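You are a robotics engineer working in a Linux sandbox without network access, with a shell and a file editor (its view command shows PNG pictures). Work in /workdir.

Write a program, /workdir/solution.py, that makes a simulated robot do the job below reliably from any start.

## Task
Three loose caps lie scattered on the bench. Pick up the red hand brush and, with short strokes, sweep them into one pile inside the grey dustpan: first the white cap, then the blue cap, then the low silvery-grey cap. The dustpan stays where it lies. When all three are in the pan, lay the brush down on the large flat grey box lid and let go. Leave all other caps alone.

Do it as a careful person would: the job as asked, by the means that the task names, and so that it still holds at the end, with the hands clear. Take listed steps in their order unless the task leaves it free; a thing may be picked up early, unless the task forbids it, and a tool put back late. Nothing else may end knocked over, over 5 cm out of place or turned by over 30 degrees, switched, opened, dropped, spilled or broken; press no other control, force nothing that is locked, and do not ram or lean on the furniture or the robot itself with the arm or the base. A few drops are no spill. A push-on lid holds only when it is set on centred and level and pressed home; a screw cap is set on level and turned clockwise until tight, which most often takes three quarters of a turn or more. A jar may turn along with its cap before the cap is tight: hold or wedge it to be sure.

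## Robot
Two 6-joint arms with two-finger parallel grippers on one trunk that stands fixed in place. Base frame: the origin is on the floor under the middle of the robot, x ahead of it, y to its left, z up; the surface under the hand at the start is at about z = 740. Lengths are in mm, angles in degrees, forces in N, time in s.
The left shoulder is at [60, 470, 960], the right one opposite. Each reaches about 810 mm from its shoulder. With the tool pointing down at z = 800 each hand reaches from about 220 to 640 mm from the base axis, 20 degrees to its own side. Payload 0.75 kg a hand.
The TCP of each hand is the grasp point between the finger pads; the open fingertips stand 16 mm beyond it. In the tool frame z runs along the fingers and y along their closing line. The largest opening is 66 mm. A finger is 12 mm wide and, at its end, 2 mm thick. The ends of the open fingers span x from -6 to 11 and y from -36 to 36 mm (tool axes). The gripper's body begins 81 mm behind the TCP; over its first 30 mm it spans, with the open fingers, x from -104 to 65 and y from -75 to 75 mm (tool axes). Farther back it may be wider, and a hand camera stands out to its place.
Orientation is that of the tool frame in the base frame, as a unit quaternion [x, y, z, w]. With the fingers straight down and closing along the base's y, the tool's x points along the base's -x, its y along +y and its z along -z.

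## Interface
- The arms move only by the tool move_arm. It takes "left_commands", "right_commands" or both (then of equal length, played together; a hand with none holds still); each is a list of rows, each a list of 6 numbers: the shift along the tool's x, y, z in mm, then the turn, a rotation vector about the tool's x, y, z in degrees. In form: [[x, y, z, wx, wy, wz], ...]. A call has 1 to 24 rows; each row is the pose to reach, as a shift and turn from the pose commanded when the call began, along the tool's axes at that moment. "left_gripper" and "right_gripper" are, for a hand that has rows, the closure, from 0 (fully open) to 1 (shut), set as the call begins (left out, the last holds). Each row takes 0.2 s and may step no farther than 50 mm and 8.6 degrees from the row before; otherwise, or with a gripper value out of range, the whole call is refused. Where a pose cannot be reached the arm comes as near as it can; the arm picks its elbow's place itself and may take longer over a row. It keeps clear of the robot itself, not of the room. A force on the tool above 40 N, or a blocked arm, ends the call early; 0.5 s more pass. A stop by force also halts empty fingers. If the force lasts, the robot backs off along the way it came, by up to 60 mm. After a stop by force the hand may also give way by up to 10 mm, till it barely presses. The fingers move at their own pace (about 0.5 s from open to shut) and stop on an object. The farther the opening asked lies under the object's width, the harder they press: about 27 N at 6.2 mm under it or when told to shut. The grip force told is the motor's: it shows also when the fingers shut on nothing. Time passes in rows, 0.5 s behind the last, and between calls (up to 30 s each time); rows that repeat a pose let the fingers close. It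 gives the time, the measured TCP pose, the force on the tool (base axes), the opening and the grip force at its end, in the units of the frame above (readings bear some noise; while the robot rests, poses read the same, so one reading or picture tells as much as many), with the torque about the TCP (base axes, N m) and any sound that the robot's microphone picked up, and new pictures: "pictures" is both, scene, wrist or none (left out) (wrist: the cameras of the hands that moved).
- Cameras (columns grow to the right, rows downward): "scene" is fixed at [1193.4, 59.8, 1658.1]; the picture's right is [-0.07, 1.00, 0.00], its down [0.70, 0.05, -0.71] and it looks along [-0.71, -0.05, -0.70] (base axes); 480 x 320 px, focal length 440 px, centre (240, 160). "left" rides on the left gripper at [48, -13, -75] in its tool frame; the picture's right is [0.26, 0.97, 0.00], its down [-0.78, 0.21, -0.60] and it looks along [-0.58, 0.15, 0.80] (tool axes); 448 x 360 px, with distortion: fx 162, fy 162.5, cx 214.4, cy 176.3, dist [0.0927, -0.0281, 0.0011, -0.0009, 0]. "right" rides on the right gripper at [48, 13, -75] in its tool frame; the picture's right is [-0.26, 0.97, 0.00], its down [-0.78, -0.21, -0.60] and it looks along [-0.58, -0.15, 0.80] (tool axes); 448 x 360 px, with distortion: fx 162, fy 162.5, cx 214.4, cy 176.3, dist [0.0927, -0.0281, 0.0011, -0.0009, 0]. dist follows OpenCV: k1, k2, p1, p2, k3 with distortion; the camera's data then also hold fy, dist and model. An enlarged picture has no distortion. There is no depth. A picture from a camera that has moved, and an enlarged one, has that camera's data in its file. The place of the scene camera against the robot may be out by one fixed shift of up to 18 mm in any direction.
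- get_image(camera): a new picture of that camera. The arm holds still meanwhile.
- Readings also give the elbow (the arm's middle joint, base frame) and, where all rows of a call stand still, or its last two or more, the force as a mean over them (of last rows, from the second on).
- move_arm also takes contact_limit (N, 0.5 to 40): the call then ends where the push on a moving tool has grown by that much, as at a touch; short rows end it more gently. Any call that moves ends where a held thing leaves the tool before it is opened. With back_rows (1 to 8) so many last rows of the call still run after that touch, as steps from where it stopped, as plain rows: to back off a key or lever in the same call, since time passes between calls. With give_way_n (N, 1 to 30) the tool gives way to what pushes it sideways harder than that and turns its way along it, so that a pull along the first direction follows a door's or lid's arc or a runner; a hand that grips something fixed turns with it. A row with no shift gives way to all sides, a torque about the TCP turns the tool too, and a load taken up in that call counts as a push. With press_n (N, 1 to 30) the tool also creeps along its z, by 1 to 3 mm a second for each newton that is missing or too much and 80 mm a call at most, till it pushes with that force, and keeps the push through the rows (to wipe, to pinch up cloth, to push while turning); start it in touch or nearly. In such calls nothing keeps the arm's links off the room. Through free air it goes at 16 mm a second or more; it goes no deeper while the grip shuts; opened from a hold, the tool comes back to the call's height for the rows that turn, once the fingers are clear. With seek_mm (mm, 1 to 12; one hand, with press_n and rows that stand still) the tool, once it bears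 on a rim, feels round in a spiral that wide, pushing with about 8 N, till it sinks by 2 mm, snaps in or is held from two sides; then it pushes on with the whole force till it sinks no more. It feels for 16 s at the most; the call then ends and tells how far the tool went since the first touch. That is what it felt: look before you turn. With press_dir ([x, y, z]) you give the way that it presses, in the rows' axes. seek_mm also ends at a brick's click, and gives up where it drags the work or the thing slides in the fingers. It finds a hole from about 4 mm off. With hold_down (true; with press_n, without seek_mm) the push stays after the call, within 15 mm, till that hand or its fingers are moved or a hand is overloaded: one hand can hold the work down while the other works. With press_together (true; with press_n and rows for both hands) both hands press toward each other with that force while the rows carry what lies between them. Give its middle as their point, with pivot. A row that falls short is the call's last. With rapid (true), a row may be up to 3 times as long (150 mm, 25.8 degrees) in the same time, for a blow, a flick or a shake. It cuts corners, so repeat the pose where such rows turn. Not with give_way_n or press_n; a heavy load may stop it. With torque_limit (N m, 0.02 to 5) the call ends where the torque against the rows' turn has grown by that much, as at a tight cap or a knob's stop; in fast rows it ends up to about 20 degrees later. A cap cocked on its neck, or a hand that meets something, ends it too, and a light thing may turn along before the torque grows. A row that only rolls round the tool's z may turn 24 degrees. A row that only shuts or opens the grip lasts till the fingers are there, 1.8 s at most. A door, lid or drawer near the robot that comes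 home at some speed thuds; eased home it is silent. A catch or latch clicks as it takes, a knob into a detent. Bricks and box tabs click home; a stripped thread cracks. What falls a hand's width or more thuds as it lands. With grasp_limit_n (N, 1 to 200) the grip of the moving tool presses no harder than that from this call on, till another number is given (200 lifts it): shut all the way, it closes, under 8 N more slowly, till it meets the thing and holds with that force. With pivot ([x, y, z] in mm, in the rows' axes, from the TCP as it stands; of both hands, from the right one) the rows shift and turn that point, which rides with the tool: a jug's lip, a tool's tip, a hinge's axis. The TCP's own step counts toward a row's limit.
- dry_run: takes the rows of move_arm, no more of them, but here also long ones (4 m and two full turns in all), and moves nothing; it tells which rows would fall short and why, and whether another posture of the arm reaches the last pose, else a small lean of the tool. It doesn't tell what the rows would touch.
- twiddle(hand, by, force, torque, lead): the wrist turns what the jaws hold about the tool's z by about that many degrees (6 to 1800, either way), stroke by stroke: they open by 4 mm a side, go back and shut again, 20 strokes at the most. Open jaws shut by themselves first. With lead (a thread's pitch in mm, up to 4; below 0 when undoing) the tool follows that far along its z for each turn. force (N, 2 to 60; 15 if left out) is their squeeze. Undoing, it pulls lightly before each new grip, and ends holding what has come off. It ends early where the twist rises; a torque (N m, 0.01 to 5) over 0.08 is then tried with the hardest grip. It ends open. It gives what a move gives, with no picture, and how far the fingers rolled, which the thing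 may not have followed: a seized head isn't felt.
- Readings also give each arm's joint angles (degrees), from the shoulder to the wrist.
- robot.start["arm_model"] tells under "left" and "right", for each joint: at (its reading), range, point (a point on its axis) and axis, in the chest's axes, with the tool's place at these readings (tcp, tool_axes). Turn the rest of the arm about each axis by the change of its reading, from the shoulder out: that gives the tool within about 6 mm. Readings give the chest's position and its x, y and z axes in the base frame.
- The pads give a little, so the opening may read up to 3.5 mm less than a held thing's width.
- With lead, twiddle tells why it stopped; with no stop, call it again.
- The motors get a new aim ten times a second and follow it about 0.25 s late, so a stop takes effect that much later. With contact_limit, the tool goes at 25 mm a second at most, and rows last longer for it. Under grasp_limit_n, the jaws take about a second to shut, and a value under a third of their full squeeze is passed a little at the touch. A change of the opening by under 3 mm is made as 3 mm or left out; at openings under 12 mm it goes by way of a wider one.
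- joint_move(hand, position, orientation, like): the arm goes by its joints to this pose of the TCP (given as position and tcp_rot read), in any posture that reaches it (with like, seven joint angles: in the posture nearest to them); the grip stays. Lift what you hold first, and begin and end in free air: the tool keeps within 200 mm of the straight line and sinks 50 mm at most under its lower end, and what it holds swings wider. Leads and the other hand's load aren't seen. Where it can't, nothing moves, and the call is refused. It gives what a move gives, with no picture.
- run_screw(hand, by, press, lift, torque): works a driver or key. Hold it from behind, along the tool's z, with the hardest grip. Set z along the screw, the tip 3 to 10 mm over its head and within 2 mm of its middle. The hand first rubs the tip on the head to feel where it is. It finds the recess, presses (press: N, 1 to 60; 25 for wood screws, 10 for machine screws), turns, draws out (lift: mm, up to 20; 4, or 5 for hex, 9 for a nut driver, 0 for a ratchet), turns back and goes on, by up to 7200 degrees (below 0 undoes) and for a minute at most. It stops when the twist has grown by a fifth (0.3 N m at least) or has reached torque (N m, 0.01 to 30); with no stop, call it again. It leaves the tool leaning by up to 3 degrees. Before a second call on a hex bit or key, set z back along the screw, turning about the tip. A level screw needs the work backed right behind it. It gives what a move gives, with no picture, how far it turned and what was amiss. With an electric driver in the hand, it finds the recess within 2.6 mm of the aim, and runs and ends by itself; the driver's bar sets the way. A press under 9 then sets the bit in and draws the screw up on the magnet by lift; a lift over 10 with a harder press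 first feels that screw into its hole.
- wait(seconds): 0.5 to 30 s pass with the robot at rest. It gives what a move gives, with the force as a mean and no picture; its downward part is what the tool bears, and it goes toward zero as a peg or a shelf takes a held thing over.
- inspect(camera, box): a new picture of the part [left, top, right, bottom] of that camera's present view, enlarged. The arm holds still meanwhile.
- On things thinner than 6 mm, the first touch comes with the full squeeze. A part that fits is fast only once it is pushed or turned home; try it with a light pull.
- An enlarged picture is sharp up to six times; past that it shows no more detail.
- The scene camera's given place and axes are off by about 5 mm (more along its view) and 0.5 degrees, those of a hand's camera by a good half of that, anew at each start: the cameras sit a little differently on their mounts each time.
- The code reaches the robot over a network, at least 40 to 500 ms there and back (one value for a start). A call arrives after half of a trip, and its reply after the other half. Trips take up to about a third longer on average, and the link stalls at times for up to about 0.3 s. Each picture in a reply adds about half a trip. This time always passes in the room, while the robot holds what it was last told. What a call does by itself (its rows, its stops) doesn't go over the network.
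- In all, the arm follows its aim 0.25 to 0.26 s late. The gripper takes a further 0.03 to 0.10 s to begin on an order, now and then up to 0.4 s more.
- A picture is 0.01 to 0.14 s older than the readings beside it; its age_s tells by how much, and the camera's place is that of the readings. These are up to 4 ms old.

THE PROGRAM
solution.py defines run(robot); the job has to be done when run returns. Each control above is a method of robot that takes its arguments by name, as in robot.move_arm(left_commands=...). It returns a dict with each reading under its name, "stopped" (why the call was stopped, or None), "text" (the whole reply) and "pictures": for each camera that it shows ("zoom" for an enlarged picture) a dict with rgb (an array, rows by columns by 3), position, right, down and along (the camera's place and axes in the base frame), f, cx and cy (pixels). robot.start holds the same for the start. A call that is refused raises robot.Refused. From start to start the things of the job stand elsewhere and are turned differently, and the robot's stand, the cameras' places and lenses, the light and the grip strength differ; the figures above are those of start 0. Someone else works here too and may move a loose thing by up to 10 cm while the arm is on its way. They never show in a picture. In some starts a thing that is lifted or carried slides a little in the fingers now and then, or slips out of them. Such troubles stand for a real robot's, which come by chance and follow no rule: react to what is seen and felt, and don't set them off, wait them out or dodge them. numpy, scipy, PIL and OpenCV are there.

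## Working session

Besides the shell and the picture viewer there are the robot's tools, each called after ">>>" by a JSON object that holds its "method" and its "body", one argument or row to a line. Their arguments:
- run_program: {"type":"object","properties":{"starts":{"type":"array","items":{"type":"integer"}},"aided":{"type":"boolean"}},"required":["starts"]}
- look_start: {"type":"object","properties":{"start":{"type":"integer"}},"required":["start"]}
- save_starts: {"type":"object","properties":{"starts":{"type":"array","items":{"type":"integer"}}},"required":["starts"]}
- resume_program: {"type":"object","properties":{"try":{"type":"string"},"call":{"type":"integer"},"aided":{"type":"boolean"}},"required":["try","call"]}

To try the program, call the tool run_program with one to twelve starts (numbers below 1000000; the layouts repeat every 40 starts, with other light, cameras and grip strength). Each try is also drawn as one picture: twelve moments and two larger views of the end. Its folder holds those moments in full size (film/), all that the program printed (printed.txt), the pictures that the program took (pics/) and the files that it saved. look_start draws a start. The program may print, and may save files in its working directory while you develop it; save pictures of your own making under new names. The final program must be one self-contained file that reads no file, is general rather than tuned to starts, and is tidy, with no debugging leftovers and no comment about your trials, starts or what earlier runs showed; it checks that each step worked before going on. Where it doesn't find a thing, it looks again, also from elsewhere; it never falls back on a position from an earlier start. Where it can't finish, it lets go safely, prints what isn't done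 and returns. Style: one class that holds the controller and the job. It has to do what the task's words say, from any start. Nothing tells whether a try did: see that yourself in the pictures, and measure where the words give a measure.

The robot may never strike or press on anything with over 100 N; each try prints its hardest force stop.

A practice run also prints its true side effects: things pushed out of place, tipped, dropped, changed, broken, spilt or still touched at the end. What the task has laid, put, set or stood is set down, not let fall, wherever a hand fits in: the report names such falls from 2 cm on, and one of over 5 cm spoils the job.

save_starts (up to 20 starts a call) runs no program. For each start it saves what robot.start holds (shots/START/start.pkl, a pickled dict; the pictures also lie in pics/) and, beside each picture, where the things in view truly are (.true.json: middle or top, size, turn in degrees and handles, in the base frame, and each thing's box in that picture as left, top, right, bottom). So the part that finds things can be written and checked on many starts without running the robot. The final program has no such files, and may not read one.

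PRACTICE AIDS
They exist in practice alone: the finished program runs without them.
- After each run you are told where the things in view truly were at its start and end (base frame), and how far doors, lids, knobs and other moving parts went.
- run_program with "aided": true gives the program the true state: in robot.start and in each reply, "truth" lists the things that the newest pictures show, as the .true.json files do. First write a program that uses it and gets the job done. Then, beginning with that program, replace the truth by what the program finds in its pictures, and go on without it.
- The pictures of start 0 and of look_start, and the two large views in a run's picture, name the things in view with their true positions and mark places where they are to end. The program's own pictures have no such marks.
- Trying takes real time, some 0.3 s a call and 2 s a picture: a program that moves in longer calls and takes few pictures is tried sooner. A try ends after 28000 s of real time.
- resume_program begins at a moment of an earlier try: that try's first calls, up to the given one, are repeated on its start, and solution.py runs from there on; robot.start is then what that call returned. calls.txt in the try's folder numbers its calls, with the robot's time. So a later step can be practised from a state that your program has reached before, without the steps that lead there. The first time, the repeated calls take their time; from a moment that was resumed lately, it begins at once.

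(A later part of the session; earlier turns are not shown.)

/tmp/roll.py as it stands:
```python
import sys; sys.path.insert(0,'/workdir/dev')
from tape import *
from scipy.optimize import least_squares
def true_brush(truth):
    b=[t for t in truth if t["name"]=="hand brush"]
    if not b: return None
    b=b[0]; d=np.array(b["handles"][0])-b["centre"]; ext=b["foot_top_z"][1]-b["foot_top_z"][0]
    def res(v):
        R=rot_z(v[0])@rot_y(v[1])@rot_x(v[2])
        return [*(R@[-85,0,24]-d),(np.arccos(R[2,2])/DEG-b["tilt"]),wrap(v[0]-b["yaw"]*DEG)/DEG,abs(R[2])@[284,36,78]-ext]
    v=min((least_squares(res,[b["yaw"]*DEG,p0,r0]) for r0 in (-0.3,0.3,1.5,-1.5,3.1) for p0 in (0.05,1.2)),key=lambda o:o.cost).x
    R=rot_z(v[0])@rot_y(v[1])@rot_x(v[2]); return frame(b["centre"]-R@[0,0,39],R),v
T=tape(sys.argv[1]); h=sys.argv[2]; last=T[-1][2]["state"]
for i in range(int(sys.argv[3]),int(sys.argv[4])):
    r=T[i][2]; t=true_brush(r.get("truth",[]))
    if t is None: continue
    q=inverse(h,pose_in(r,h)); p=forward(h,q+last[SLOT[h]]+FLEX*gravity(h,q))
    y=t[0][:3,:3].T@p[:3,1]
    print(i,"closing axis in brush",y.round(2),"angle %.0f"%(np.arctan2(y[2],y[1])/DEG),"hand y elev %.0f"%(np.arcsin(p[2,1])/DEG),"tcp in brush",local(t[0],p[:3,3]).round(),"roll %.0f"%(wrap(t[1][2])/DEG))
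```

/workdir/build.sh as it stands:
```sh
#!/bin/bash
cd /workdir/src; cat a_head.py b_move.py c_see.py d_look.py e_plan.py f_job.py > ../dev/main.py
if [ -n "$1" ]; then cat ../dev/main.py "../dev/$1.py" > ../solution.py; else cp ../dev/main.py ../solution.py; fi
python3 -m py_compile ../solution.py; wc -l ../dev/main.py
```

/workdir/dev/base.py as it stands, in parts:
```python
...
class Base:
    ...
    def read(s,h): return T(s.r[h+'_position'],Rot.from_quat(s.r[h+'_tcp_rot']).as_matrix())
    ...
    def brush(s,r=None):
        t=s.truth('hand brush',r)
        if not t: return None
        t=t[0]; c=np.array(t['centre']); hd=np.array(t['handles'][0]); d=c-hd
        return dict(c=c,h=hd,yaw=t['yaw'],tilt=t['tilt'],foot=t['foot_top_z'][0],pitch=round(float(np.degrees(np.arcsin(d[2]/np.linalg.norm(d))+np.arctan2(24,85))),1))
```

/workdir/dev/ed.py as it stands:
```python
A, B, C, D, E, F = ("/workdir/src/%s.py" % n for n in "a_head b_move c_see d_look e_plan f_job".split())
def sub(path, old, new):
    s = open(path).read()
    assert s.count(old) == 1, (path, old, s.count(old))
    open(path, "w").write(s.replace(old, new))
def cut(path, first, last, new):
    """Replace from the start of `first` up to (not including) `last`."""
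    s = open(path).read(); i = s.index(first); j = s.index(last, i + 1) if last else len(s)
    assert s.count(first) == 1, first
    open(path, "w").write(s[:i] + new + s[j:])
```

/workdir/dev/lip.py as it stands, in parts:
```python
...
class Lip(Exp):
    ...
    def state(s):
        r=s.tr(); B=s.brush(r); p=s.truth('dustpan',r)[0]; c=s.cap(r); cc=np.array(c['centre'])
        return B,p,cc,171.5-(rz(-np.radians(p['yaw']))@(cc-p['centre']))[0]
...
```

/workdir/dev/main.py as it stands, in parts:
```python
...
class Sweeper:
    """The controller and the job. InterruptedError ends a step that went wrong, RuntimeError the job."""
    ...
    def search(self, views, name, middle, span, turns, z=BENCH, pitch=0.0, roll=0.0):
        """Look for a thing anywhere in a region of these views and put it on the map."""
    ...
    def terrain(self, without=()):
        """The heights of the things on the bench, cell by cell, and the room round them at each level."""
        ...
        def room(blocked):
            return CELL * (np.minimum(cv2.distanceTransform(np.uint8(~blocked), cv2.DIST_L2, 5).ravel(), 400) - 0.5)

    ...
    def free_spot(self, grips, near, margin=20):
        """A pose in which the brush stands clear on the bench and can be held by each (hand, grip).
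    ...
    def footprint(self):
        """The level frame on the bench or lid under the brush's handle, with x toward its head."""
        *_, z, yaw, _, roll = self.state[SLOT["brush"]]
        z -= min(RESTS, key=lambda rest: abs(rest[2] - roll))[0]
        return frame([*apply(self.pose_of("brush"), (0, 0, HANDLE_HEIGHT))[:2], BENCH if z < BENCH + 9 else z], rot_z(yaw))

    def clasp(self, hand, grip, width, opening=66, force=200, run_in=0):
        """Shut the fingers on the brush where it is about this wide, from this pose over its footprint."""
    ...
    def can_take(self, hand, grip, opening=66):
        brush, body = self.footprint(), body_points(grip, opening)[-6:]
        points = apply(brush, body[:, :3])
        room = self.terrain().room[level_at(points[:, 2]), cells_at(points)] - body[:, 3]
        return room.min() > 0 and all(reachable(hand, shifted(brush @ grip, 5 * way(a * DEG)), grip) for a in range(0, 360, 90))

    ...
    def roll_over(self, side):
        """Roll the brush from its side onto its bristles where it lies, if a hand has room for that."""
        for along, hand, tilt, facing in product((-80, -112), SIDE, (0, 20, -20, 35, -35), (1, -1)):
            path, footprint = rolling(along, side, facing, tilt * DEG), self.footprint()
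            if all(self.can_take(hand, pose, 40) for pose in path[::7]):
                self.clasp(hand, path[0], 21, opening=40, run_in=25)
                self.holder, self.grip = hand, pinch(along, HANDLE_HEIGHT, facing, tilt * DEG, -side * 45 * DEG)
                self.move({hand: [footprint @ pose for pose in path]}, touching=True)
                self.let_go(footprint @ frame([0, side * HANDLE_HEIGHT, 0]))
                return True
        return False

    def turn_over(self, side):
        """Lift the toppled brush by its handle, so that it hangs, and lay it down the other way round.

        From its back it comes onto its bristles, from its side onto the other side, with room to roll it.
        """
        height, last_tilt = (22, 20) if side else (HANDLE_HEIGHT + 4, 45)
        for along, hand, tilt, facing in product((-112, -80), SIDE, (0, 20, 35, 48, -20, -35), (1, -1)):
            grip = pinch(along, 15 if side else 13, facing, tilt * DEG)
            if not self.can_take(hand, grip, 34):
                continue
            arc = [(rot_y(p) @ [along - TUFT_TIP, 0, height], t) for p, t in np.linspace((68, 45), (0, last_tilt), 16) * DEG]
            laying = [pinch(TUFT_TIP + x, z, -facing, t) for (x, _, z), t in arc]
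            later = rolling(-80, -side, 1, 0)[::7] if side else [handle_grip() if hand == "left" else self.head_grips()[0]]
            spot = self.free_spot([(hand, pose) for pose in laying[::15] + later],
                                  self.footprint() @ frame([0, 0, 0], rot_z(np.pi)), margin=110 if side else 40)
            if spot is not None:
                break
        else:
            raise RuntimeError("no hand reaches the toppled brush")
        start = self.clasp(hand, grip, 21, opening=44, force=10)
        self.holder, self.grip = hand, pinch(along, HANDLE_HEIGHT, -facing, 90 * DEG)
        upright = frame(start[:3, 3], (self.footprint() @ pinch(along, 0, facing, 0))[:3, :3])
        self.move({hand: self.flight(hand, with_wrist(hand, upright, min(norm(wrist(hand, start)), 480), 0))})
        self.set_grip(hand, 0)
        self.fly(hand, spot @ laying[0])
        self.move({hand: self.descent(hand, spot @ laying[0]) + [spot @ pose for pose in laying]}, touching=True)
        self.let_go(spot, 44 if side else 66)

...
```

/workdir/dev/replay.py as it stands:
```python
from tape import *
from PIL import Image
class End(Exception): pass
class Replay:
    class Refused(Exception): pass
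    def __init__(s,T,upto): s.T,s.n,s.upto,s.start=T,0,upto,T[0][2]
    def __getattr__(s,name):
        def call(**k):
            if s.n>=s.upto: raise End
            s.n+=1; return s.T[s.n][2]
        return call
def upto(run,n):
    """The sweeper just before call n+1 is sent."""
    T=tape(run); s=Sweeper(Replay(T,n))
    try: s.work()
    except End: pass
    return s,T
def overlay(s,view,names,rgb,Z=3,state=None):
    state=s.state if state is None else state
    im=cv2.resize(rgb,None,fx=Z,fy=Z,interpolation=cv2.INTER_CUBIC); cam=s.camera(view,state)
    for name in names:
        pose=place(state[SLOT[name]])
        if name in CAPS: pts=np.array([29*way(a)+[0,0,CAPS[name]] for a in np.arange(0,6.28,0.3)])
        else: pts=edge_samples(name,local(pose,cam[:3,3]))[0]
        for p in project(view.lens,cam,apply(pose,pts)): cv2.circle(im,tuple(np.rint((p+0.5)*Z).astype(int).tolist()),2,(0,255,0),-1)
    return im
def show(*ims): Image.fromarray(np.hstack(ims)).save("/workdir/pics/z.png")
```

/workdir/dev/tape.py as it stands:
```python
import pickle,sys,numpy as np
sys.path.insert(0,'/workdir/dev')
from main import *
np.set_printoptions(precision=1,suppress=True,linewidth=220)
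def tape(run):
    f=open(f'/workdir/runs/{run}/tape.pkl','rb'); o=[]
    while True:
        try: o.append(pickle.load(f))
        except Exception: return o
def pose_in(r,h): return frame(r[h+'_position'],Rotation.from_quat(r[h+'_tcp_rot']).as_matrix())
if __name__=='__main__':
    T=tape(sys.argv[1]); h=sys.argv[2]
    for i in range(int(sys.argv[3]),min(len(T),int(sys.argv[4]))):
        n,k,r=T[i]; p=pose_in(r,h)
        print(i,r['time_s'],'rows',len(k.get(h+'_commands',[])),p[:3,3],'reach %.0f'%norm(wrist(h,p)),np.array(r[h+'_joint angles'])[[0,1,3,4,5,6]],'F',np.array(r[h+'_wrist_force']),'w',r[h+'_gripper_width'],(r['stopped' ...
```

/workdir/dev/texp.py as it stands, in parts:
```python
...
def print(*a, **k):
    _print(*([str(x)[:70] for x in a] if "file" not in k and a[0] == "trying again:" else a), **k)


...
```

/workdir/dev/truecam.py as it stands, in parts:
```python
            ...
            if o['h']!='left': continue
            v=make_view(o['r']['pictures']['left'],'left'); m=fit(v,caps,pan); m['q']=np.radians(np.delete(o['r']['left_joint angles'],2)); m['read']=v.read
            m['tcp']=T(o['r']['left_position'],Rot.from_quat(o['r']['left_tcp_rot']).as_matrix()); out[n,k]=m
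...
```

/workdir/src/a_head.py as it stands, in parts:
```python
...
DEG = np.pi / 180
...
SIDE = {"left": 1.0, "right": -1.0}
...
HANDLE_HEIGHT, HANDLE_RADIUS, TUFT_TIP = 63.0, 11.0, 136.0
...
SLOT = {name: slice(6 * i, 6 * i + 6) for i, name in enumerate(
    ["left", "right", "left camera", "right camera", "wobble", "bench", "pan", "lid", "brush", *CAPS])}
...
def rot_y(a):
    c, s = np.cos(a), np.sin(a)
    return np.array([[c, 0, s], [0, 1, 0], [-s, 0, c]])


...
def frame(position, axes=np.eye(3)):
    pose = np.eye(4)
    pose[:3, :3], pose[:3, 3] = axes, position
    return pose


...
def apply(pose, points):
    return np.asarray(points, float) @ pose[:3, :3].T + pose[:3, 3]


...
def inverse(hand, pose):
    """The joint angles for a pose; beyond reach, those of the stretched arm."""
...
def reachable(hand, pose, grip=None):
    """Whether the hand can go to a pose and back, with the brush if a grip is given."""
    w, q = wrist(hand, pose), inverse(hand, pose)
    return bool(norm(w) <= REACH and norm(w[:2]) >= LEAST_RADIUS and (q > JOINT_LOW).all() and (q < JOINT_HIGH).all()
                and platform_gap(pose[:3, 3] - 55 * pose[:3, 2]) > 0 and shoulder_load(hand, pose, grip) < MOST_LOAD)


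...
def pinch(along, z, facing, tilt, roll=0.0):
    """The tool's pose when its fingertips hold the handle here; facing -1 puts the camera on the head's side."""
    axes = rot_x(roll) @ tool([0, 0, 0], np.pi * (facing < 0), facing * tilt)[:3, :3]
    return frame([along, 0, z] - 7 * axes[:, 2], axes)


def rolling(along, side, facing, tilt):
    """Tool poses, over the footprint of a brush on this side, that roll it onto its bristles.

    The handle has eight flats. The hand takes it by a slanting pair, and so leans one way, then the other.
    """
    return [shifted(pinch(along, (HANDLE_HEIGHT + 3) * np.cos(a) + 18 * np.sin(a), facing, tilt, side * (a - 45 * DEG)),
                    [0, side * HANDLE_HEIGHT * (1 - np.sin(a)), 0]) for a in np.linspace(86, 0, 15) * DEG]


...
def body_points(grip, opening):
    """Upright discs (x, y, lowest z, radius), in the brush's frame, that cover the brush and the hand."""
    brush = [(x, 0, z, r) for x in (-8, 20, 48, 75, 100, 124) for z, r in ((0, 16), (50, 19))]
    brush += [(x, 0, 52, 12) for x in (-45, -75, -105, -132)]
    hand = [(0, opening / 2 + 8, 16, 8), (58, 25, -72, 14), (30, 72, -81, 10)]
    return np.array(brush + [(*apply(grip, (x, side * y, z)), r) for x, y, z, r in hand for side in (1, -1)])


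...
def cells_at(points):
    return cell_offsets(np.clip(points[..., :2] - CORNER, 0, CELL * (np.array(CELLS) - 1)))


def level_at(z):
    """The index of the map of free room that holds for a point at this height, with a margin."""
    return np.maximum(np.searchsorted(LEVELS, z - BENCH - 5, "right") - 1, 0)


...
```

>>> {"method": "run_program", "body": {
  "starts": [152,140,128],
  "aided": true
}}

```text
start 152: the program ran to its end; ended at 141 s after 56 calls; force stops 0; side effects: none; picture: runs/045_start152/film.png
truly, at the start (base frame, mm): hand brush middle [350.0, -178.0, 770.0], turned -116.0 degrees; ribbed cap middle [575.0, -25.0, 753.0], turned -38.0 degrees; dustpan middle [442.0, 395.0, 772.0], turned -16.0 degrees; ribbed cap middle [359.0, 72.0, 753.0], turned -126.0 degrees; short-shot cap middle [229.0, 154.0, 748.0], turned -159.0 degrees; packing box lid middle [540.0, -240.0, 749.0], turned -90.0 degrees
truly, at the end (base frame, mm): hand brush middle [455.0, 90.0, 770.0], turned -12.0 degrees; ribbed cap middle [575.0, -25.0, 753.0], turned -38.0 degrees; dustpan middle [442.0, 395.0, 772.0], turned -16.0 degrees; ribbed cap middle [358.0, 69.0, 753.0], turned -125.0 degrees; short-shot cap middle [229.0, 154.0, 748.0], turned -159.0 degrees; packing box lid middle [540.0, -240.0, 749.0], turned -90.0 degrees; marker pen middle [440.0, -600.0, 749.0], turned -70.0 degrees; sponge middle [540.0, -590.0, 756.0]
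truly, parts that move: mould release spray button slides from 0 (shut) to 3 (open) mm: -0 at the start, -0 to -0 on the way, -0 at the end; mould cleaner spray button slides from 0 (shut) to 3 (open) mm: -0 at the start, -0 to -0 on the way, -0 at the end
turn_over b[ 349 -180   69] y-116 p3 r-179 -> b[ 347 -183    0] y89 p-0 r-0
turn_over b[457  90  69] y-12 p3 r179 -> ['  File "solution.py", line 1397, in turn_over', '    raise RuntimeError("no hand reaches the toppled brush")', 'RuntimeError: no hand reaches the toppled brush']

start 140: the program ran to its end; ended at 107 s after 40 calls; force stops 0; side effects: hand brush was dropped, not set down; picture: runs/045_start140/film.png
truly, at the start (base frame, mm): hand brush middle [267.0, -291.0, 779.0], turned 79.0 degrees; ribbed cap middle [559.0, 12.0, 753.0], turned -63.0 degrees; dustpan middle [484.0, 256.0, 772.0], turned -82.0 degrees; ribbed cap middle [361.0, 12.0, 753.0], turned -98.0 degrees; short-shot cap middle [276.0, 103.0, 748.0], turned -24.0 degrees; packing box lid middle [504.0, -228.0, 749.0], turned 103.0 degrees
truly, at the end (base frame, mm): hand brush middle [633.0, 369.0, 758.0], turned -37.0 degrees; ribbed cap middle [559.0, 12.0, 753.0], turned -63.0 degrees; dustpan middle [484.0, 256.0, 772.0], turned -82.0 degrees; ribbed cap middle [361.0, 12.0, 753.0], turned -98.0 degrees; short-shot cap middle [276.0, 103.0, 748.0], turned -24.0 degrees; packing box lid middle [504.0, -228.0, 749.0], turned 103.0 degrees; marker pen middle [440.0, -650.0, 749.0], turned -70.0 degrees; sponge middle [540.0, -640.0, 756.0]
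truly, parts that move: mould cleaner spray button slides from 0 (shut) to 3 (open) mm: -0 at the start, -0 to -0 on the way, -0 at the end; mould release spray button slides from 0 (shut) to 3 (open) mm: -0 at the start, -0 to -0 on the way, -0 at the end
roll_over b[657 400  18] y-37 p0 r90 -> no
turn_over b[657 400  18] y-37 p0 r90 -> ['  File "solution.py", line 1397, in turn_over', '    raise RuntimeError("no hand reaches the toppled brush")', 'RuntimeError: no hand reaches the toppled brush']

start 128: the program ran to its end; ended at 222 s after 78 calls; force stops 0; side effects: none; picture: runs/045_start128/film.png
truly, at the start (base frame, mm): hand brush middle [288.0, -254.0, 779.0], turned -80.0 degrees; ribbed cap middle [618.0, 60.0, 753.0], turned -141.0 degrees; dustpan middle [520.0, 330.0, 772.0], turned -120.0 degrees; ribbed cap middle [354.0, 56.0, 753.0], turned -39.0 degrees; short-shot cap middle [249.0, 148.0, 748.0], turned -145.0 degrees; packing box lid middle [537.0, -287.0, 749.0], turned -89.0 degrees
truly, at the end (base frame, mm): hand brush middle [446.0, 139.0, 758.0], turned -28.0 degrees; ribbed cap middle [568.0, 57.0, 769.0], turned -125.0 degrees; dustpan middle [520.0, 330.0, 772.0], turned -120.0 degrees; ribbed cap middle [206.0, 58.0, 753.0], turned -46.0 degrees; short-shot cap middle [249.0, 148.0, 748.0], turned -145.0 degrees; packing box lid middle [537.0, -287.0, 749.0], turned -89.0 degrees; marker pen middle [440.0, -600.0, 749.0], turned -70.0 degrees; sponge middle [540.0, -590.0, 756.0]
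truly, parts that move: mould release spray button slides from 0 (shut) to 3 (open) mm: -0 at the start, -0 to -0 on the way, -0 at the end; mould cleaner spray button slides from 0 (shut) to 3 (open) mm: -0 at the start, -0 to -0 on the way, -0 at the end
roll_over b[438 -54  18] y13 p-0 r-90 -> no
turn_over b[438 -54  18] y13 p-0 r-90 -> b[455 174  18] y-19 p-1 r90
roll_over b[455 174  18] y-19 p-1 r90 -> trying again: the grip missed the brush
roll_over b[459 174  18] y-23 p-1 r90 -> trying again: the grip missed the brush
roll_over b[462 173  18] y-26 p-1 r90 -> trying again: the grip missed the brush
['  File "solution.py", line 1536, in persist', '    raise RuntimeError("too many tries")', 'RuntimeError: too many tries']
```

```bash
cd /workdir && grep -v -E "look|track_caps" runs/045_start128/log.txt | cut -c1-130 | awk '/^roll_over/{n++} n>=2' | head -22; cd dev; python3 /tmp/roll.py 045_start128 left 66 71
```

```text
roll_over
    58 left [297. 166. 312.] F [-1.3, 1.3, -2.0] b[455 174  18] y-19 p-1 r90 w 65.5 
    59 left [314. 154. 236.] F [-1.7, -1.0, 6.1] b[455 174  18] y-19 p-1 r90 w 65.5 
[59 168s] check_brush left True brush[462 177]/-17/r90/z18 e[20 40]/1.6
    60 left [361. 121. 145.] F [-9.6, 18.4, 0.0] b[455 174  18] y-19 p-1 r90 w 39.4 
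    61 left [366. 137.  28.] F [-2.2, 0.3, 7.5] b[456 172  18] y-22 p-1 r90 w 39.4 
    62 left [366. 138.  27.] F [-6.4, 10.1, 7.6] b[459 175  15] y-22 p-1 r86 w 30.3 
    63 left [369. 145.  36.] F [-5.6, 10.2, 15.1] b[458 174  18] y-23 p-1 r90 w 63.0 
    65 left [423. 177. 232.] F [13.9, -10.9, 1.2] b[459 174  18] y-23 p-1 r90 w 66.0 
    66 left [314.  72. 232.] F [-7.9, 18.7, -2.9] b[459 174  18] y-23 p-1 r90 w 66.0 
[66 188s] search_brush [(107, 90), (24, -90), (63, 180)]
[66 188s] find_brush brush[463 178]/-20/r90/z20 e[19 40]/3.0
roll_over
    67 left [312.  74. 231.] F [-5.9, 19.6, -3.6] b[459 174  18] y-23 p-1 r90 w 66.0 
[67 192s] check_brush left True brush[463 178]/-20/r90/z20 e[19 40]/3.0
    68 left [359. 126. 145.] F [-9.3, 15.4, 1.1] b[459 174  18] y-23 p-1 r90 w 40.0 
    69 left [364. 145.  27.] F [-0.1, -3.9, 6.3] b[460 174  18] y-24 p-1 r90 w 40.0 
    70 left [364. 145.  27.] F [1.5, -3.3, 5.9] b[463 175  15] y-26 p-1 r85 w 30.3 
    71 left [367. 152.  35.] F [0.7, 2.3, 13.8] b[462 173  18] y-26 p-1 r90 w 63.0 
    72 left [419. 176. 234.] F [3.4, -2.7, -5.3] b[462 173  18] y-26 p-1 r90 w 66.0 
    73 left [312.  75. 232.] F [-6.3, 17.9, -3.0] b[462 173  18] y-26 p-1 r90 w 66.0 
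[73 208s] search_brush [(107, 90), (29, -90), (66, 180)]
66 closing axis in brush [-0.9  0.  -0.4] angle -87 hand y elev 0 tcp in brush [-90. 214. 151.] roll 90
67 closing axis in brush [-0.9  0.  -0.4] angle -87 hand y elev 0 tcp in brush [-93. 214. 150.] roll 90
68 closing axis in brush [-0.   0.7 -0.8] angle -49 hand y elev 41 tcp in brush [-71. 128.  83.] roll 90
69 closing axis in brush [-0.   0.7 -0.8] angle -48 hand y elev 41 tcp in brush [-76.  10.  65.] roll 90
70 closing axis in brush [-0.1  0.7 -0.7] angle -44 hand y elev 41 tcp in brush [-76.   8.  70.] roll 85
```

```bash
cd /workdir/dev && cat > /tmp/q.py <<'E'
import sys; sys.path.insert(0,'/workdir/dev')
from replay import *
np.set_printoptions(precision=0,suppress=True)
for run in ("045_start152","045_start140"):
    T=tape(run); s=Sweeper(Replay(T,0)); s.state=T[-1][2]["state"].copy()
    log=open(f"/workdir/runs/{run}/log.txt").read().splitlines(); print([l for l in log if "find_brush" in l][-1:])
    import re
    m=re.search(r"brush\[\s*(-?\d+)\s+(-?\d+)\]/(-?\d+)/r(-?\d+)/z(-?\d+)",[l for l in log if "find_brush" in l][-1]); x,y,yaw,r,z=map(float,m.groups())
    s.state[SLOT["brush"]]=[x,y,740+z,yaw*DEG,0,r*DEG]; side=round(np.sin(r*DEG)); land=s.terrain()
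    for along,hand,tilt,facing in product((-112,-80),SIDE,(0,20,35,48,-20,-35),(1,-1)):
        grip=pinch(along,15 if side else 13,facing,tilt*DEG); brush,body=s.footprint(),body_points(grip,34)[-6:]
        points=apply(brush,body[:,:3]); room=land.room[level_at(points[:,2]),cells_at(points)]-body[:,3]
        re_=reachable(hand,brush@grip,grip)
        if re_: print(along,hand,tilt,facing,room,s.can_take(hand,grip,34),inverse(hand,brush@grip)/DEG)
E
python3 /tmp/q.py | head -60
```

```text
['[56 141s] find_brush brush[457  91]/-11/r180/z71 e[2 1]/1.2']
-112 left 0 1 [ 27.  -9. 985. 985. 989. 989.] False [51. 38. 93. -0. 49. 40.]
-112 left 0 -1 [ -9.  27. 985. 985. 989. 989.] False [  51.   38.   93.    0.   49. -140.]
-112 left 20 1 [ 26.  -9. 254. 306. 989. 989.] False [ 58.  33. 107. -31.  29.  72.]
-112 left 20 -1 [ -9.  26. 985. 985. 989. 989.] False [  58.   33.  107.  -31.   29. -108.]
-112 left 35 1 [ 23.  -9. 158. 204. 210. 358.] False [ 63.  34. 114. -73.  28. 117.]
-112 left 35 -1 [ -9.  23. 985. 985. 989. 989.] False [ 63.  34. 114. -73.  28. -63.]
-112 left 48 1 [ 23.  -9. -15.   8. 115. 246.] False [ 67.  37. 118. -98.  39. 146.]
-112 left 48 -1 [ -9.  23. 985. 985. 989. 989.] False [ 67.  37. 118. -98.  39. -34.]
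-112 left -20 1 [ 27.  -9. 985. 985. 989. 989.] False [46. 49. 75. 12. 73. 30.]
-112 left -20 -1 [ -9.  27. 315. 267. 989. 989.] False [  46.   49.   75.   12.   73. -150.]
-112 left -35 1 [ 28.  -9. 985. 985. 989. 989.] False [43. 59. 58. 18. 93. 28.]
-112 left -35 -1 [ -9.  28. 185. 133. 361. 227.] False [  43.   59.   58.   18.   93. -152.]
-80 left 0 1 [ 24.  -9. 985. 985. 989. 989.] False [49. 42. 85. -0. 52. 38.]
-80 left 0 -1 [ -9.  24. 985. 985. 989. 989.] False [  49.   42.   85.    0.   52. -142.]
-80 left 20 1 [ 26.  -9. 253. 305. 989. 989.] False [ 55.  36. 101. -27.  31.  66.]
-80 left 20 -1 [ -9.  26. 985. 985. 989. 989.] False [  55.   36.  101.  -27.   31. -114.]
-80 left 35 1 [ 26.  -9. 144. 192. 209. 357.] False [ 59.  36. 109. -70.  27. 110.]
-80 left 35 -1 [ -9.  26. 985. 985. 989. 989.] False [ 59.  36. 109. -70.  27. -70.]
-80 left 48 1 [ 27.  -9.  11.  27. 103. 243.] False [ 63.  39. 113. -99.  37. 142.]
-80 left 48 -1 [ -9.  27. 985. 985. 989. 989.] False [ 63.  39. 113. -99.  37. -38.]
-80 left -20 1 [ 26.  -9. 985. 985. 989. 989.] False [44. 54. 65. 11. 79. 29.]
-80 left -20 -1 [ -9.  26. 329. 281. 989. 989.] False [  44.   54.   65.   11.   79. -151.]
['[40 106s] find_brush brush[661 400]/-35/r90/z18 e[28 31]/1.7']
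-112 left 0 1 [ 67.  33. 985. 985. 989. 989.] True [  7.  41.  87.   0.  52. -28.]
-112 left 0 -1 [ 33.  67. 985. 985. 989. 989.] True [  7.  41.  87.  -0.  52. 152.]
-112 left 20 1 [ 70.  36.  41.   2. 989. 989.] True [  2.  34. 105.  25.  26. -53.]
-112 left 20 -1 [ 36.  70. 985. 985. 989. 989.] True [  2.  34. 105.  25.  26. 127.]
-112 left 35 1 [72. 36. 47.  8. 87. 10.] True [  -2.   33.  114.   81.   20. -112.]
-112 left 35 -1 [ 36.  72. 985. 985. 989. 989.] True [ -2.  33. 114.  81.  20.  68.]
-112 left -20 1 [ 65.  31. 985. 985. 989. 989.] True [ 10.  53.  65.  -8.  80. -22.]
-112 left -20 -1 [ 31.  65.  86. 122. 989. 989.] True [ 10.  53.  65.  -8.  80. 158.]
-80 left 0 1 [ 89.  55. 985. 985. 989. 989.] True [  9.  45.  78.   0.  56. -26.]
-80 left 0 -1 [ 55.  89. 985. 985. 989. 989.] True [  9.  45.  78.  -0.  56. 154.]
-80 left 20 1 [ 88.  52.  36. -10. 989. 989.] False [  5.  38.  97.  21.  29. -47.]
-80 left 20 -1 [ 52.  88. 985. 985. 989. 989.] True [  5.  38.  97.  21.  29. 133.]
-80 left 35 1 [ 88.  49.  34. -13.  87. -11.] False [   1.   36.  108.   73.   20. -101.]
-80 left 35 -1 [ 49.  88. 985. 985. 989. 989.] True [  1.  36. 108.  73.  20.  79.]
-80 left -20 1 [ 87.  53. 985. 985. 989. 989.] True [ 12.  60.  51.  -8.  87. -22.]
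-80 left -20 -1 [ 53.  87. 111. 144. 989. 989.] True [ 12.  60.  51.  -8.  87. 158.]
```

```bash
cd /workdir/dev && cat > /tmp/q.py <<'E'
import sys,time; sys.path.insert(0,'/workdir/dev')
from replay import *
np.set_printoptions(precision=0,suppress=True)
for run in ("045_start140","045_start128","045_start152"):
    T=tape(run); s=Sweeper(Replay(T,0)); s.state=T[-1][2]["state"].copy()
    for side in (1,-1):
      for facing in (1,-1):
        along=-112;height,last_tilt=22,20
        arc = [(rot_y(p) @ [along - TUFT_TIP, 0, height], t) for p, t in np.linspace((68, 45), (0, last_tilt), 16) * DEG]
        laying = [pinch(TUFT_TIP + x, z, -facing, t) for (x, _, z), t in arc]
        o=[]
        for f2,t2,margin in ((1,0,110),(1,0,70),(1,20,70),(-1,0,70)):
            t=time.time()
            spot=s.free_spot([("left",p) for p in laying[::15]+rolling(-80,-side,f2,t2*DEG)[::7]],frame([500,300,740]),margin)
            o.append(None if spot is None else (int(spot[0,3]),int(spot[1,3]),int(np.arctan2(spot[1,0],spot[0,0])/DEG)))
        print(run,side,facing,o,round(time.time()-t,1))
E
python3 /tmp/q.py | head -60
```

```text
045_start140 1 1 [None, None, None, None] 0.2
045_start140 1 -1 [None, None, None, None] 0.2
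045_start140 -1 1 [None, None, None, None] 0.2
045_start140 -1 -1 [None, None, None, None] 0.2
045_start128 1 1 [None, None, (440, 80, -30), (420, 80, -30)] 0.2
045_start128 1 -1 [(420, 60, -59), (420, 100, -30), (440, 40, -59), (420, 100, -30)] 0.2
045_start128 -1 1 [None, (420, 120, -14), (460, 40, -59), (420, 120, -14)] 0.2
045_start128 -1 -1 [(440, 100, -30), (440, 100, -30), (440, 100, -30), (420, 120, -14)] 0.2
045_start152 1 1 [(420, 100, -75), (420, 100, -75), (460, 60, -59), (440, 100, -75)] 0.2
045_start152 1 -1 [(420, 100, -75), (420, 220, -14), (420, 100, -30), (440, 100, -75)] 0.2
045_start152 -1 1 [(440, 140, -14), (420, 140, -14), (440, 140, -14), (420, 140, -14)] 0.2
045_start152 -1 -1 [(440, 100, -59), (420, 140, -14), (440, 120, -30), (420, 140, -14)] 0.2
```

```bash
cd /workdir/dev && python3 - <<'E'
from ed import *
sub(A,"    The handle has eight flats. The hand takes it by a slanting pair, and so leans one way, then the other.","    The hand takes the square handle over its corners, so that it leans first one way, then the other.")
sub(F,"self.clasp(hand, path[0], 21, opening=40, run_in=25)","self.clasp(hand, path[0], 31, opening=44, run_in=25)")
sub(F,"self.can_take(hand, pose, 40) for pose in path[::7]","self.can_take(hand, pose, 44) for pose in path[::7]")
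sub(F,"product((-112, -80), SIDE, (0, 20, 35, 48, -20, -35), (1, -1))","product((-112, -80, -128), SIDE, (0, 20, 35, 48, -20, -35), (1, -1))")
sub(F,"later = rolling(-80, -side, 1, 0)[::7] if side","later = rolling(-80, -side, -1, 0)[::7] if side")
sub(F,"margin=110 if side else 40","margin=80 if side else 40")
E
cd ..; ./build.sh texp
```

```text
1563 ../dev/main.py
```

>>> {"method": "run_program", "body": {
  "starts": [128,121,139],
  "aided": true
}}

```text
start 128: the program ran to its end; ended at 663 s after 228 calls; force stops 0; side effects: none; picture: runs/046_start128/film.png
truly, at the start (base frame, mm): hand brush middle [288.0, -254.0, 779.0], turned -80.0 degrees; ribbed cap middle [618.0, 60.0, 753.0], turned -141.0 degrees; dustpan middle [520.0, 330.0, 772.0], turned -120.0 degrees; ribbed cap middle [354.0, 56.0, 753.0], turned -39.0 degrees; short-shot cap middle [249.0, 148.0, 748.0], turned -145.0 degrees; packing box lid middle [537.0, -287.0, 749.0], turned -89.0 degrees
truly, at the end (base frame, mm): hand brush middle [454.0, 65.0, 779.0], turned -90.0 degrees; ribbed cap middle [530.0, 193.0, 759.0], turned -173.0 degrees; dustpan middle [520.0, 330.0, 772.0], turned -120.0 degrees; ribbed cap middle [250.0, 88.0, 753.0], turned -90.0 degrees; short-shot cap middle [246.0, 146.0, 748.0], turned -147.0 degrees; packing box lid middle [537.0, -287.0, 749.0], turned -89.0 degrees; marker pen middle [440.0, -600.0, 749.0], turned -70.0 degrees; sponge middle [540.0, -590.0, 756.0]; mould cleaner spray button middle [800.0, -145.0, 929.0], slid to -0.0 (shut 0.0, open 3.0)
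truly, parts that move: mould release spray button slides from 0 (shut) to 3 (open) mm: -0 at the start, -0 to -0 on the way, -0 at the end; mould cleaner spray button slides from 0 (shut) to 3 (open) mm: -0 at the start, -0 to -0 on the way, -0 at the end
roll_over b[416 -62  18] y11 p-0 r-90 -> no
turn_over b[416 -62  18] y11 p-0 r-90 -> b[443 174  18] y-19 p-0 r90
roll_over b[443 174  18] y-19 p-0 r90 -> b[407 100  69] y-29 p3 r179
turn_over b[407 100  69] y-29 p3 r179 -> b[456  72   0] y-89 p0 r-0
roll_over b[445 -58  18] y13 p-0 r-90 -> no
turn_over b[445 -58  18] y13 p-0 r-90 -> b[424 107  69] y-19 p3 r180
turn_over b[424 107  69] y-19 p3 r180 -> b[456  68   0] y-90 p0 r0
roll_over b[440  64  18] y-58 p0 r-90 -> b[435  68   0] y-60 p0 r0
roll_over b[449 -67  18] y19 p-0 r-90 -> no
turn_over b[449 -67  18] y19 p-0 r-90 -> b[440 163  43] y-20 p0 r116
roll_over b[440 163  43] y-20 p0 r116 -> trying again: the grip missed the brush
roll_over b[444 168  42] y-22 p0 r115 -> trying again: the grip missed the brush
roll_over b[449 174  40] y-25 p0 r113 -> b[443 157  69] y-29 p3 r179
turn_over b[443 157  69] y-29 p3 r179 -> b[454  65   0] y-90 p-0 r0

start 121: the program ran to its end; ended at 98 s after 34 calls; force stops 1, the hardest at 40 N; side effects: hand brush is still touched; picture: runs/046_start121/film.png
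truly, at the start (base frame, mm): hand brush middle [344.0, -335.0, 779.0], turned 6.0 degrees; ribbed cap middle [593.0, -17.0, 753.0], turned -41.0 degrees; dustpan middle [631.0, 334.0, 772.0], turned 136.0 degrees; ribbed cap middle [430.0, -25.0, 753.0], turned 61.0 degrees; short-shot cap middle [343.0, 98.0, 748.0], turned 144.0 degrees; packing box lid middle [640.0, -290.0, 749.0], turned -90.0 degrees; left bench drawer middle [383.0, 150.0, 616.0], slid to 0.0 (shut 0.0, open 360.0)
truly, at the end (base frame, mm): hand brush middle [492.0, 111.0, 834.0], turned 30.0 degrees; ribbed cap middle [593.0, -17.0, 753.0], turned -41.0 degrees; dustpan middle [631.0, 334.0, 772.0], turned 136.0 degrees; ribbed cap middle [430.0, -25.0, 753.0], turned 61.0 degrees; packing box lid middle [640.0, -290.0, 749.0], turned -90.0 degrees; marker pen middle [540.0, -650.0, 749.0], turned -70.0 degrees
truly, parts that move: left bench drawer slides from 0 (shut) to 360 (open) mm: 0 at the start, 0 to 0 on the way, 0 at the end; right bench drawer slides from 0 (shut) to 360 (open) mm: 0 at the start, 0 to 0 on the way, 0 at the end
['  File "solution.py", line 501, in play', '    raise InterruptedError(stopped)', 'InterruptedError: stopped in row 6 (left hand): the force on the tool passed its limit at 40 N (the readings are from after the stop); the commanded pose is now the measured one']

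start 139: the program ran to its end; ended at 199 s after 84 calls; force stops 2, the hardest at 49 N; side effects: none; picture: runs/046_start139/film.png
truly, at the start (base frame, mm): hand brush middle [307.0, -340.0, 779.0], turned 63.0 degrees; ribbed cap middle [592.0, -39.0, 753.0], turned -86.0 degrees; dustpan middle [634.0, 249.0, 772.0], turned 161.0 degrees; ribbed cap middle [384.0, -22.0, 753.0], turned 124.0 degrees; short-shot cap middle [275.0, 93.0, 748.0], turned 25.0 degrees; packing box lid middle [590.0, -290.0, 749.0], turned -90.0 degrees
truly, at the end (base frame, mm): hand brush middle [350.0, 204.0, 758.0], turned 84.0 degrees; ribbed cap middle [592.0, -39.0, 753.0], turned -86.0 degrees; dustpan middle [634.0, 249.0, 772.0], turned 161.0 degrees; ribbed cap middle [384.0, -22.0, 753.0], turned 124.0 degrees; short-shot cap middle [273.0, 92.0, 748.0], turned 16.0 degrees; packing box lid middle [590.0, -290.0, 749.0], turned -90.0 degrees; marker pen middle [490.0, -650.0, 749.0], turned -70.0 degrees
truly, parts that move: mould cleaner spray button slides from 0 (shut) to 3 (open) mm: -0 at the start, -0 to -0 on the way, -0 at the end
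roll_over b[316 242  18] y79 p-0 r90 -> b[301 216  18] y93 p-0 r90
roll_over b[301 216  18] y93 p-0 r90 -> trying again: stopped in row 7 (left hand): the force on the tool passed its limit a
roll_over b[301 216  18] y93 p-0 r90 -> b[311 208  18] y84 p-0 r90
roll_over b[311 208  18] y84 p-0 r90 -> trying again: the grip missed the brush
roll_over b[311 208  18] y84 p-0 r90 -> trying again: stopped in row 1 (left hand): the force on the tool passed its limit a
['  File "solution.py", line 1536, in persist', '    raise RuntimeError("too many tries")', 'RuntimeError: too many tries']
```

```bash
cd /workdir && grep -v -E "look|track_caps" runs/046_start139/log.txt | cut -c1-118 | awk '/^roll_over/{n++} n>=1' | grep -v -E "search_b|find_b" | head -42; echo; grep -v -E "look|track_caps" runs/046_start128/log.txt | cut -c1-118 | awk '/^roll_over/{n++} n==2' | head -12; tail -4 runs/046_start121/log.txt | cut -c1-130
```

```text
roll_over
    40 left [256.  97. 230.] F [-2.3, 13.9, -3.1] b[316 242  18] y79 p-0 r90 w 66.0 
[40 104s] check_brush left True brush[313 246]/82/r90/z18 e[-41  11]/3.5
    41 left [385. 158. 143.] F [-20.2, 14.4, 0.1] b[316 242  18] y79 p-0 r90 w 44.1 
    42 left [370. 156.  30.] F [20.5, -13.8, -5.8] b[316 242  18] y79 p-0 r90 w 44.1 
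    43 left [369. 156.  30.] F [15.4, -10.1, -0.2] b[314 243  17] y79 p0 r89 w 30.3 
    44 left [324. 164.  73.] F [9.2, -12.6, -8.2] b[305 238   5] y84 p1 r29 w 30.0 
    45 left [354. 154.  85.] F [-11.5, 9.5, 0.2] b[303 219  22] y92 p8 r51 w 30.0 
    46 left [353. 153.  85.] F [-1.5, 1.4, -0.4] b[301 216  18] y93 p-0 r90 w 38.1 
    47 left [353. 153.  85.] F [-2.3, 1.0, 0.2] b[301 216  18] y93 p-0 r90 w 66.0 
    48 left [408. 146. 124.] F [-11.5, 6.5, -3.4] b[301 216  18] y93 p-0 r90 w 66.0 
    49 left [476. 206. 300.] F [-19.5, 9.4, -5.1] b[301 216  18] y93 p-0 r90 w 66.0 
    50 left [478. 207. 302.] F [-18.8, 8.8, -6.4] b[301 216  18] y93 p-0 r90 w 66.0 
roll_over
    51 left [525. 330. 197.] F [-21.4, 1.3, -2.4] b[301 216  18] y93 p-0 r90 w 66.0 
[51 133s] check_brush left True brush[303 221]/96/r90/z19 e[-37   3]/2.7
    52 left [465. 292. 118.] F [-13.1, -0.2, 7.4] b[301 216  18] y93 p-0 r90 w 44.1 
   STOPPED 53 stopped in row 7 (left hand): the force on the too
    53 left [434. 341.  95.] F [-5.4, 0.4, 6.0] b[301 216  18] y93 p-0 r90 w 44.1 stopped in r
    55 left [378. 201. 229.] F [-0.3, -0.3, -5.9] b[301 216  18] y93 p-0 r90 w 44.1 
    56 left [218. 121. 223.] F [2.6, -13.6, -2.9] b[301 216  18] y93 p-0 r90 w 44.1 
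roll_over
    57 left [217. 122. 223.] F [0.7, 2.7, -1.4] b[301 216  18] y93 p-0 r90 w 66.0 
    58 left [211. 118. 225.] F [2.2, -2.2, -8.7] b[301 216  18] y93 p-0 r90 w 66.0 
[58 153s] check_brush left True brush[299 220]/96/r90/z19 e[-41   2]/2.6
    59 left [391. 149. 145.] F [-19.6, 12.7, 1.4] b[301 216  18] y93 p-0 r90 w 44.1 
    60 left [375. 147.  30.] F [19.7, -13.5, -9.0] b[301 216  18] y93 p-0 r90 w 44.1 
    61 left [375. 146.  30.] F [5.9, -4.5, -2.3] b[298 217  17] y92 p0 r87 w 30.3 
    62 left [330. 145.  70.] F [8.5, -11.3, -6.8] b[310 221   2] y86 p-0 r26 w 30.3 
    63 left [355. 135.  77.] F [-11.2, 10.9, 1.2] b[316 208  14] y82 p6 r48 w 30.3 
    64 left [355. 134.  77.] F [-3.2, 2.9, -0.5] b[311 208  18] y84 p-0 r90 w 38.1 
    65 left [355. 134.  77.] F [-3.1, 2.9, -1.3] b[311 208  18] y84 p-0 r90 w 66.0 
    66 left [404. 118. 132.] F [-14.9, 11.8, -1.4] b[311 208  18] y84 p-0 r90 w 66.0 
    68 left [443.  91. 120.] F [2.4, -1.3, -4.1] b[311 208  18] y84 p-0 r90 w 66.0 
    70 left [329.  29. 160.] F [15.0, -26.7, -0.7] b[311 208  18] y84 p-0 r90 w 66.0 
roll_over
    71 left [360.  32. 156.] F [-8.4, 12.9, 0.3] b[311 208  18] y84 p-0 r90 w 66.0 
[71 181s] check_brush left True brush[311 209]/87/r90/z17 e[-39   5]/2.5
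    72 left [358.  32. 154.] F [-4.1, 4.5, 3.2] b[311 208  18] y84 p-0 r90 w 44.1 
    73 left [378.  38. 114.] F [-9.1, 11.3, 1.3] b[311 208  18] y84 p-0 r90 w 44.1 
    74 left [379.  36. 116.] F [-0.8, 0.4, 3.2] b[311 208  18] y84 p-0 r90 w 0.0 
    75 left [380.  36. 116.] F [-2.2, 1.8, 2.7] b[311 208  18] y84 p-0 r90 w 66.0 

roll_over
    59 left [278. 167. 313.] F [0.2, -0.1, 0.6] b[443 174  18] y-19 p-0 r90 w 65.5 
    60 left [304. 153. 236.] F [-0.1, -0.8, 5.5] b[443 174  18] y-19 p-0 r90 w 65.5 
[60 175s] check_brush left True brush[451 176]/-17/r90/z18 e[20 39]/2.3
    61 left [350. 119. 146.] F [-9.2, 18.3, 1.0] b[443 174  18] y-19 p-0 r90 w 44.5 
    62 left [354. 134.  29.] F [0.3, -2.6, 6.5] b[443 174  18] y-19 p-0 r90 w 44.5 
    63 left [354. 136.  27.] F [-0.9, -0.4, 5.7] b[446 178  17] y-20 p0 r88 w 30.3 
    64 left [372. 204.  71.] F [1.2, -2.4, 4.4] b[442 175   4] y-19 p-2 r2 w 30.3 
    65 left [372. 204.  70.] F [0.4, 1.5, -2.6] b[442 175   4] y-19 p-2 r2 w 30.3 
    66 left [372. 204.  71.] F [4.6, -0.1, -2.2] b[407 100  69] y-29 p3 r179 w 38.2 
    67 left [372. 204.  71.] F [0.0, -0.1, -0.6] b[407 100  69] y-29 p3 r179 w 66.0 
    68 left [372. 204. 145.] F [-0.1, 0.1, -9.0] b[407 100  69] y-29 p3 r179 w 66.0 
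[32 92s] take left w 21.4 drop [np.float64(-4.0)]
    33 left [453. 101. 181.] F [-16.3, 24.2, -3.3] b[475 139 125] y31 p1 r25 w 21.4 
   STOPPED 34 stopped in row 6 (left hand): the force on the too
    34 left [462.  86. 117.] F [7.5, -11.0, -2.7] b[485 123  59] y30 p1 r23 w 21.4 stopped in r
```

```bash
cd /workdir/dev && python3 - <<'E'
from tape import *
np.set_printoptions(precision=0,suppress=True)
T=tape("046_start139")
for i in (43,44,45,62,72,73):
    n,k,r=T[i]; print(i,r["text"][:260].replace("\n"," ")); print("   joints",r["left_joint angles"], "mine", inverse("left",pose_in(r,"left"))/DEG)
E
```

```text
43 time_s: 112.0 left_position: [367.2, 148.9, 769.5] left_tcp_rot: [-0.614, 0.708, 0.25, -0.245] left_wrist_force: [15.4, -10.1, -0.2] left_mean force: [15.55, -10.36, -1.26] left_moment: [0.11, 0.25, -0.14] left_gripper_width: 30.3 left_gripper_force: 32.6 left
   joints [37.1, 58.5, 0.0, 60.5, 20.8, 96.7, 114.7] mine [ 37.  59.  61.  21.  97. 115.]
44 time_s: 115.3 left_position: [321.4, 159.3, 811.7] left_tcp_rot: [-0.689, 0.699, -0.155, 0.112] left_wrist_force: [9.2, -12.6, -8.2] left_moment: [0.4, 0.03, 0.03] left_gripper_width: 30.0 left_gripper_force: 32.1 left_joint angles: [57.8, 19.3, 0.0, 119.8, -3
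   joints [57.8, 19.3, 0.0, 119.8, -33.7, 30.2, 174.8] mine [ 58.  19. 120. -34.  30. 175.]
45 time_s: 117.5 left_position: [353.0, 147.2, 824.9] left_tcp_rot: [0.74, -0.669, 0.05, 0.044] left_wrist_force: [-11.5, 9.5, 0.2] left_moment: [-0.27, -0.23, -0.03] left_gripper_width: 30.0 left_gripper_force: 31.7 left_joint angles: [45.6, 24.5, 0.0, 103.6, 6.
   joints [45.6, 24.5, 0.0, 103.6, 6.6, 45.9, 136.9] mine [ 46.  25. 104.   7.  46. 137.]
62 time_s: 165.0 left_position: [325.7, 141.7, 808.7] left_tcp_rot: [0.7, -0.69, 0.121, -0.14] left_wrist_force: [8.5, -11.3, -6.8] left_moment: [0.32, 0.04, -0.04] left_gripper_width: 30.3 left_gripper_force: 33.1 left_joint angles: [59.9, 24.0, 0.0, 111.7, -31.
   joints [59.9, 24.0, 0.0, 111.7, -31.4, 39.0, 174.5] mine [ 60.  24. 112. -31.  39. 175.]
72 time_s: 182.0 left_position: [352.6, 26.8, 892.2] left_tcp_rot: [-0.56, 0.813, 0.156, 0.033] left_wrist_force: [-4.1, 4.5, 3.2] left_moment: [0.03, -0.11, 0.04] left_gripper_width: 44.1 left_gripper_force: 0.0 left_joint angles: [57.7, 65.0, 0.0, 15.5, -3.3, 1
   joints [57.7, 65.0, 0.0, 15.5, -3.3, 117.5, 125.7] mine [ 58.  65.  16.  -3. 117. 126.]
73 time_s: 184.8 left_position: [373.0, 32.4, 852.4] left_tcp_rot: [-0.562, 0.812, 0.156, 0.032] left_wrist_force: [-9.1, 11.3, 1.3] left_moment: [-0.18, -0.23, 0.02] left_gripper_width: 44.1 left_gripper_force: 0.1 left_joint angles: [55.7, 68.6, 0.0, 16.2, -3.8
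   joints [55.7, 68.6, 0.0, 16.2, -3.8, 113.3, 124.1] mine [ 56.  68.  17.  -4. 113. 124.]
```

```bash
cd /workdir/dev && python3 - <<'E'
from ed import *
sub(A,"(HANDLE_HEIGHT + 3) * np.cos(a) + 18","(HANDLE_HEIGHT - 3) * np.cos(a) + 18")
sub(F,'''            if all(self.can_take(hand, pose, 44) for pose in path[::7]):
''','''            if all(self.can_take(hand, pose, 44) and abs(inverse(hand, footprint @ pose)[5]) < 140 * DEG
                   for pose in path[::7]):
''')
E
cd ..; ./build.sh texp
```

```text
1564 ../dev/main.py
```

>>> {"method": "run_program", "body": {
  "starts": [128,139],
  "aided": true
}}

```text
start 128: the program ran to its end; ended at 521 s after 183 calls; force stops 0; side effects: hand brush was dropped, not set down; picture: runs/047_start128/film.png
truly, at the start (base frame, mm): hand brush middle [288.0, -254.0, 779.0], turned -80.0 degrees; ribbed cap middle [618.0, 60.0, 753.0], turned -141.0 degrees; dustpan middle [520.0, 330.0, 772.0], turned -120.0 degrees; ribbed cap middle [354.0, 56.0, 753.0], turned -39.0 degrees; short-shot cap middle [249.0, 148.0, 748.0], turned -145.0 degrees; packing box lid middle [537.0, -287.0, 749.0], turned -89.0 degrees
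truly, at the end (base frame, mm): hand brush middle [510.0, 209.0, 762.0], turned 93.0 degrees; ribbed cap middle [649.0, 47.0, 753.0], turned -142.0 degrees; dustpan middle [520.0, 329.0, 772.0], turned -120.0 degrees; ribbed cap middle [188.0, 72.0, 753.0], turned -74.0 degrees; short-shot cap middle [236.0, 116.0, 748.0], turned -113.0 degrees; packing box lid middle [537.0, -287.0, 749.0], turned -89.0 degrees; marker pen middle [440.0, -600.0, 749.0], turned -70.0 degrees; sponge middle [540.0, -590.0, 756.0]
truly, parts that move: mould release spray button slides from 0 (shut) to 3 (open) mm: -0 at the start, -0 to -0 on the way, -0 at the end; mould cleaner spray button slides from 0 (shut) to 3 (open) mm: -0 at the start, -0 to -0 on the way, -0 at the end
roll_over b[435 -59  18] y9 p0 r-90 -> no
turn_over b[435 -59  18] y9 p0 r-90 -> b[436 172  18] y-20 p-0 r90
roll_over b[436 172  18] y-20 p-0 r90 -> b[395 106  69] y-34 p3 r-179
turn_over b[395 106  69] y-34 p3 r-179 -> b[455  71   0] y-89 p0 r-0
roll_over b[444 -53  18] y9 p-0 r-90 -> no
turn_over b[444 -53  18] y9 p-0 r-90 -> b[440 174  18] y-18 p0 r90
roll_over b[440 174  18] y-18 p0 r90 -> b[396 103  69] y-32 p3 r-179
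turn_over b[396 103  69] y-32 p3 r-179 -> b[455  71   0] y-89 p0 r0
roll_over b[442  69  17] y-63 p0 r-89 -> b[477  96  12] y-72 p0 r-83
roll_over b[477  96  12] y-72 p0 r-83 -> no
turn_over b[477  96  12] y-72 p0 r-83 -> b[471 207  22] y93 p1 r90
solution.py:213: RuntimeWarning: invalid value encountered in sqrt
  return shifted(pose, [*(w[:2] * (np.sqrt(reach ** 2 - z ** 2) / norm(w[:2]) - 1)), z - w[2]])
['  File "solution.py", line 232, in draw_in', '    count = int(np.ceil(norm(path[-1][:3, 3] - goal[:3, 3]) / 38))', 'ValueError: cannot convert float NaN to integer']

start 139: the program ran to its end; ended at 169 s after 66 calls; force stops 0; side effects: none; picture: runs/047_start139/film.png
truly, at the start (base frame, mm): hand brush middle [307.0, -340.0, 779.0], turned 63.0 degrees; ribbed cap middle [592.0, -39.0, 753.0], turned -86.0 degrees; dustpan middle [634.0, 249.0, 772.0], turned 161.0 degrees; ribbed cap middle [384.0, -22.0, 753.0], turned 124.0 degrees; short-shot cap middle [275.0, 93.0, 748.0], turned 25.0 degrees; packing box lid middle [590.0, -290.0, 749.0], turned -90.0 degrees
truly, at the end (base frame, mm): hand brush middle [349.0, 233.0, 758.0], turned 43.0 degrees; ribbed cap middle [592.0, -39.0, 753.0], turned -86.0 degrees; dustpan middle [634.0, 249.0, 772.0], turned 161.0 degrees; ribbed cap middle [384.0, -22.0, 753.0], turned 124.0 degrees; short-shot cap middle [271.0, 110.0, 763.0], turned -88.0 degrees; packing box lid middle [590.0, -290.0, 749.0], turned -90.0 degrees; marker pen middle [490.0, -650.0, 749.0], turned -70.0 degrees
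truly, parts that move: mould cleaner spray button slides from 0 (shut) to 3 (open) mm: -0 at the start, -0 to -0 on the way, -0 at the end; left bench drawer slides from 0 (shut) to 360 (open) mm: 0 at the start, 0 to 0 on the way, 0 at the end
roll_over b[315 248  18] y75 p-0 r90 -> b[331 245  18] y49 p-0 r90
roll_over b[331 245  18] y49 p-0 r90 -> no
turn_over b[331 245  18] y49 p-0 r90 -> trying again: the grip missed the brush
turn_over b[322 261  18] y43 p-0 r90 -> trying again: the brush isn't where it was
turn_over b[322 261  18] y43 p-0 r90 -> trying again: the brush isn't where it was
['  File "solution.py", line 1537, in persist', '    raise RuntimeError("too many tries")', 'RuntimeError: too many tries']
```

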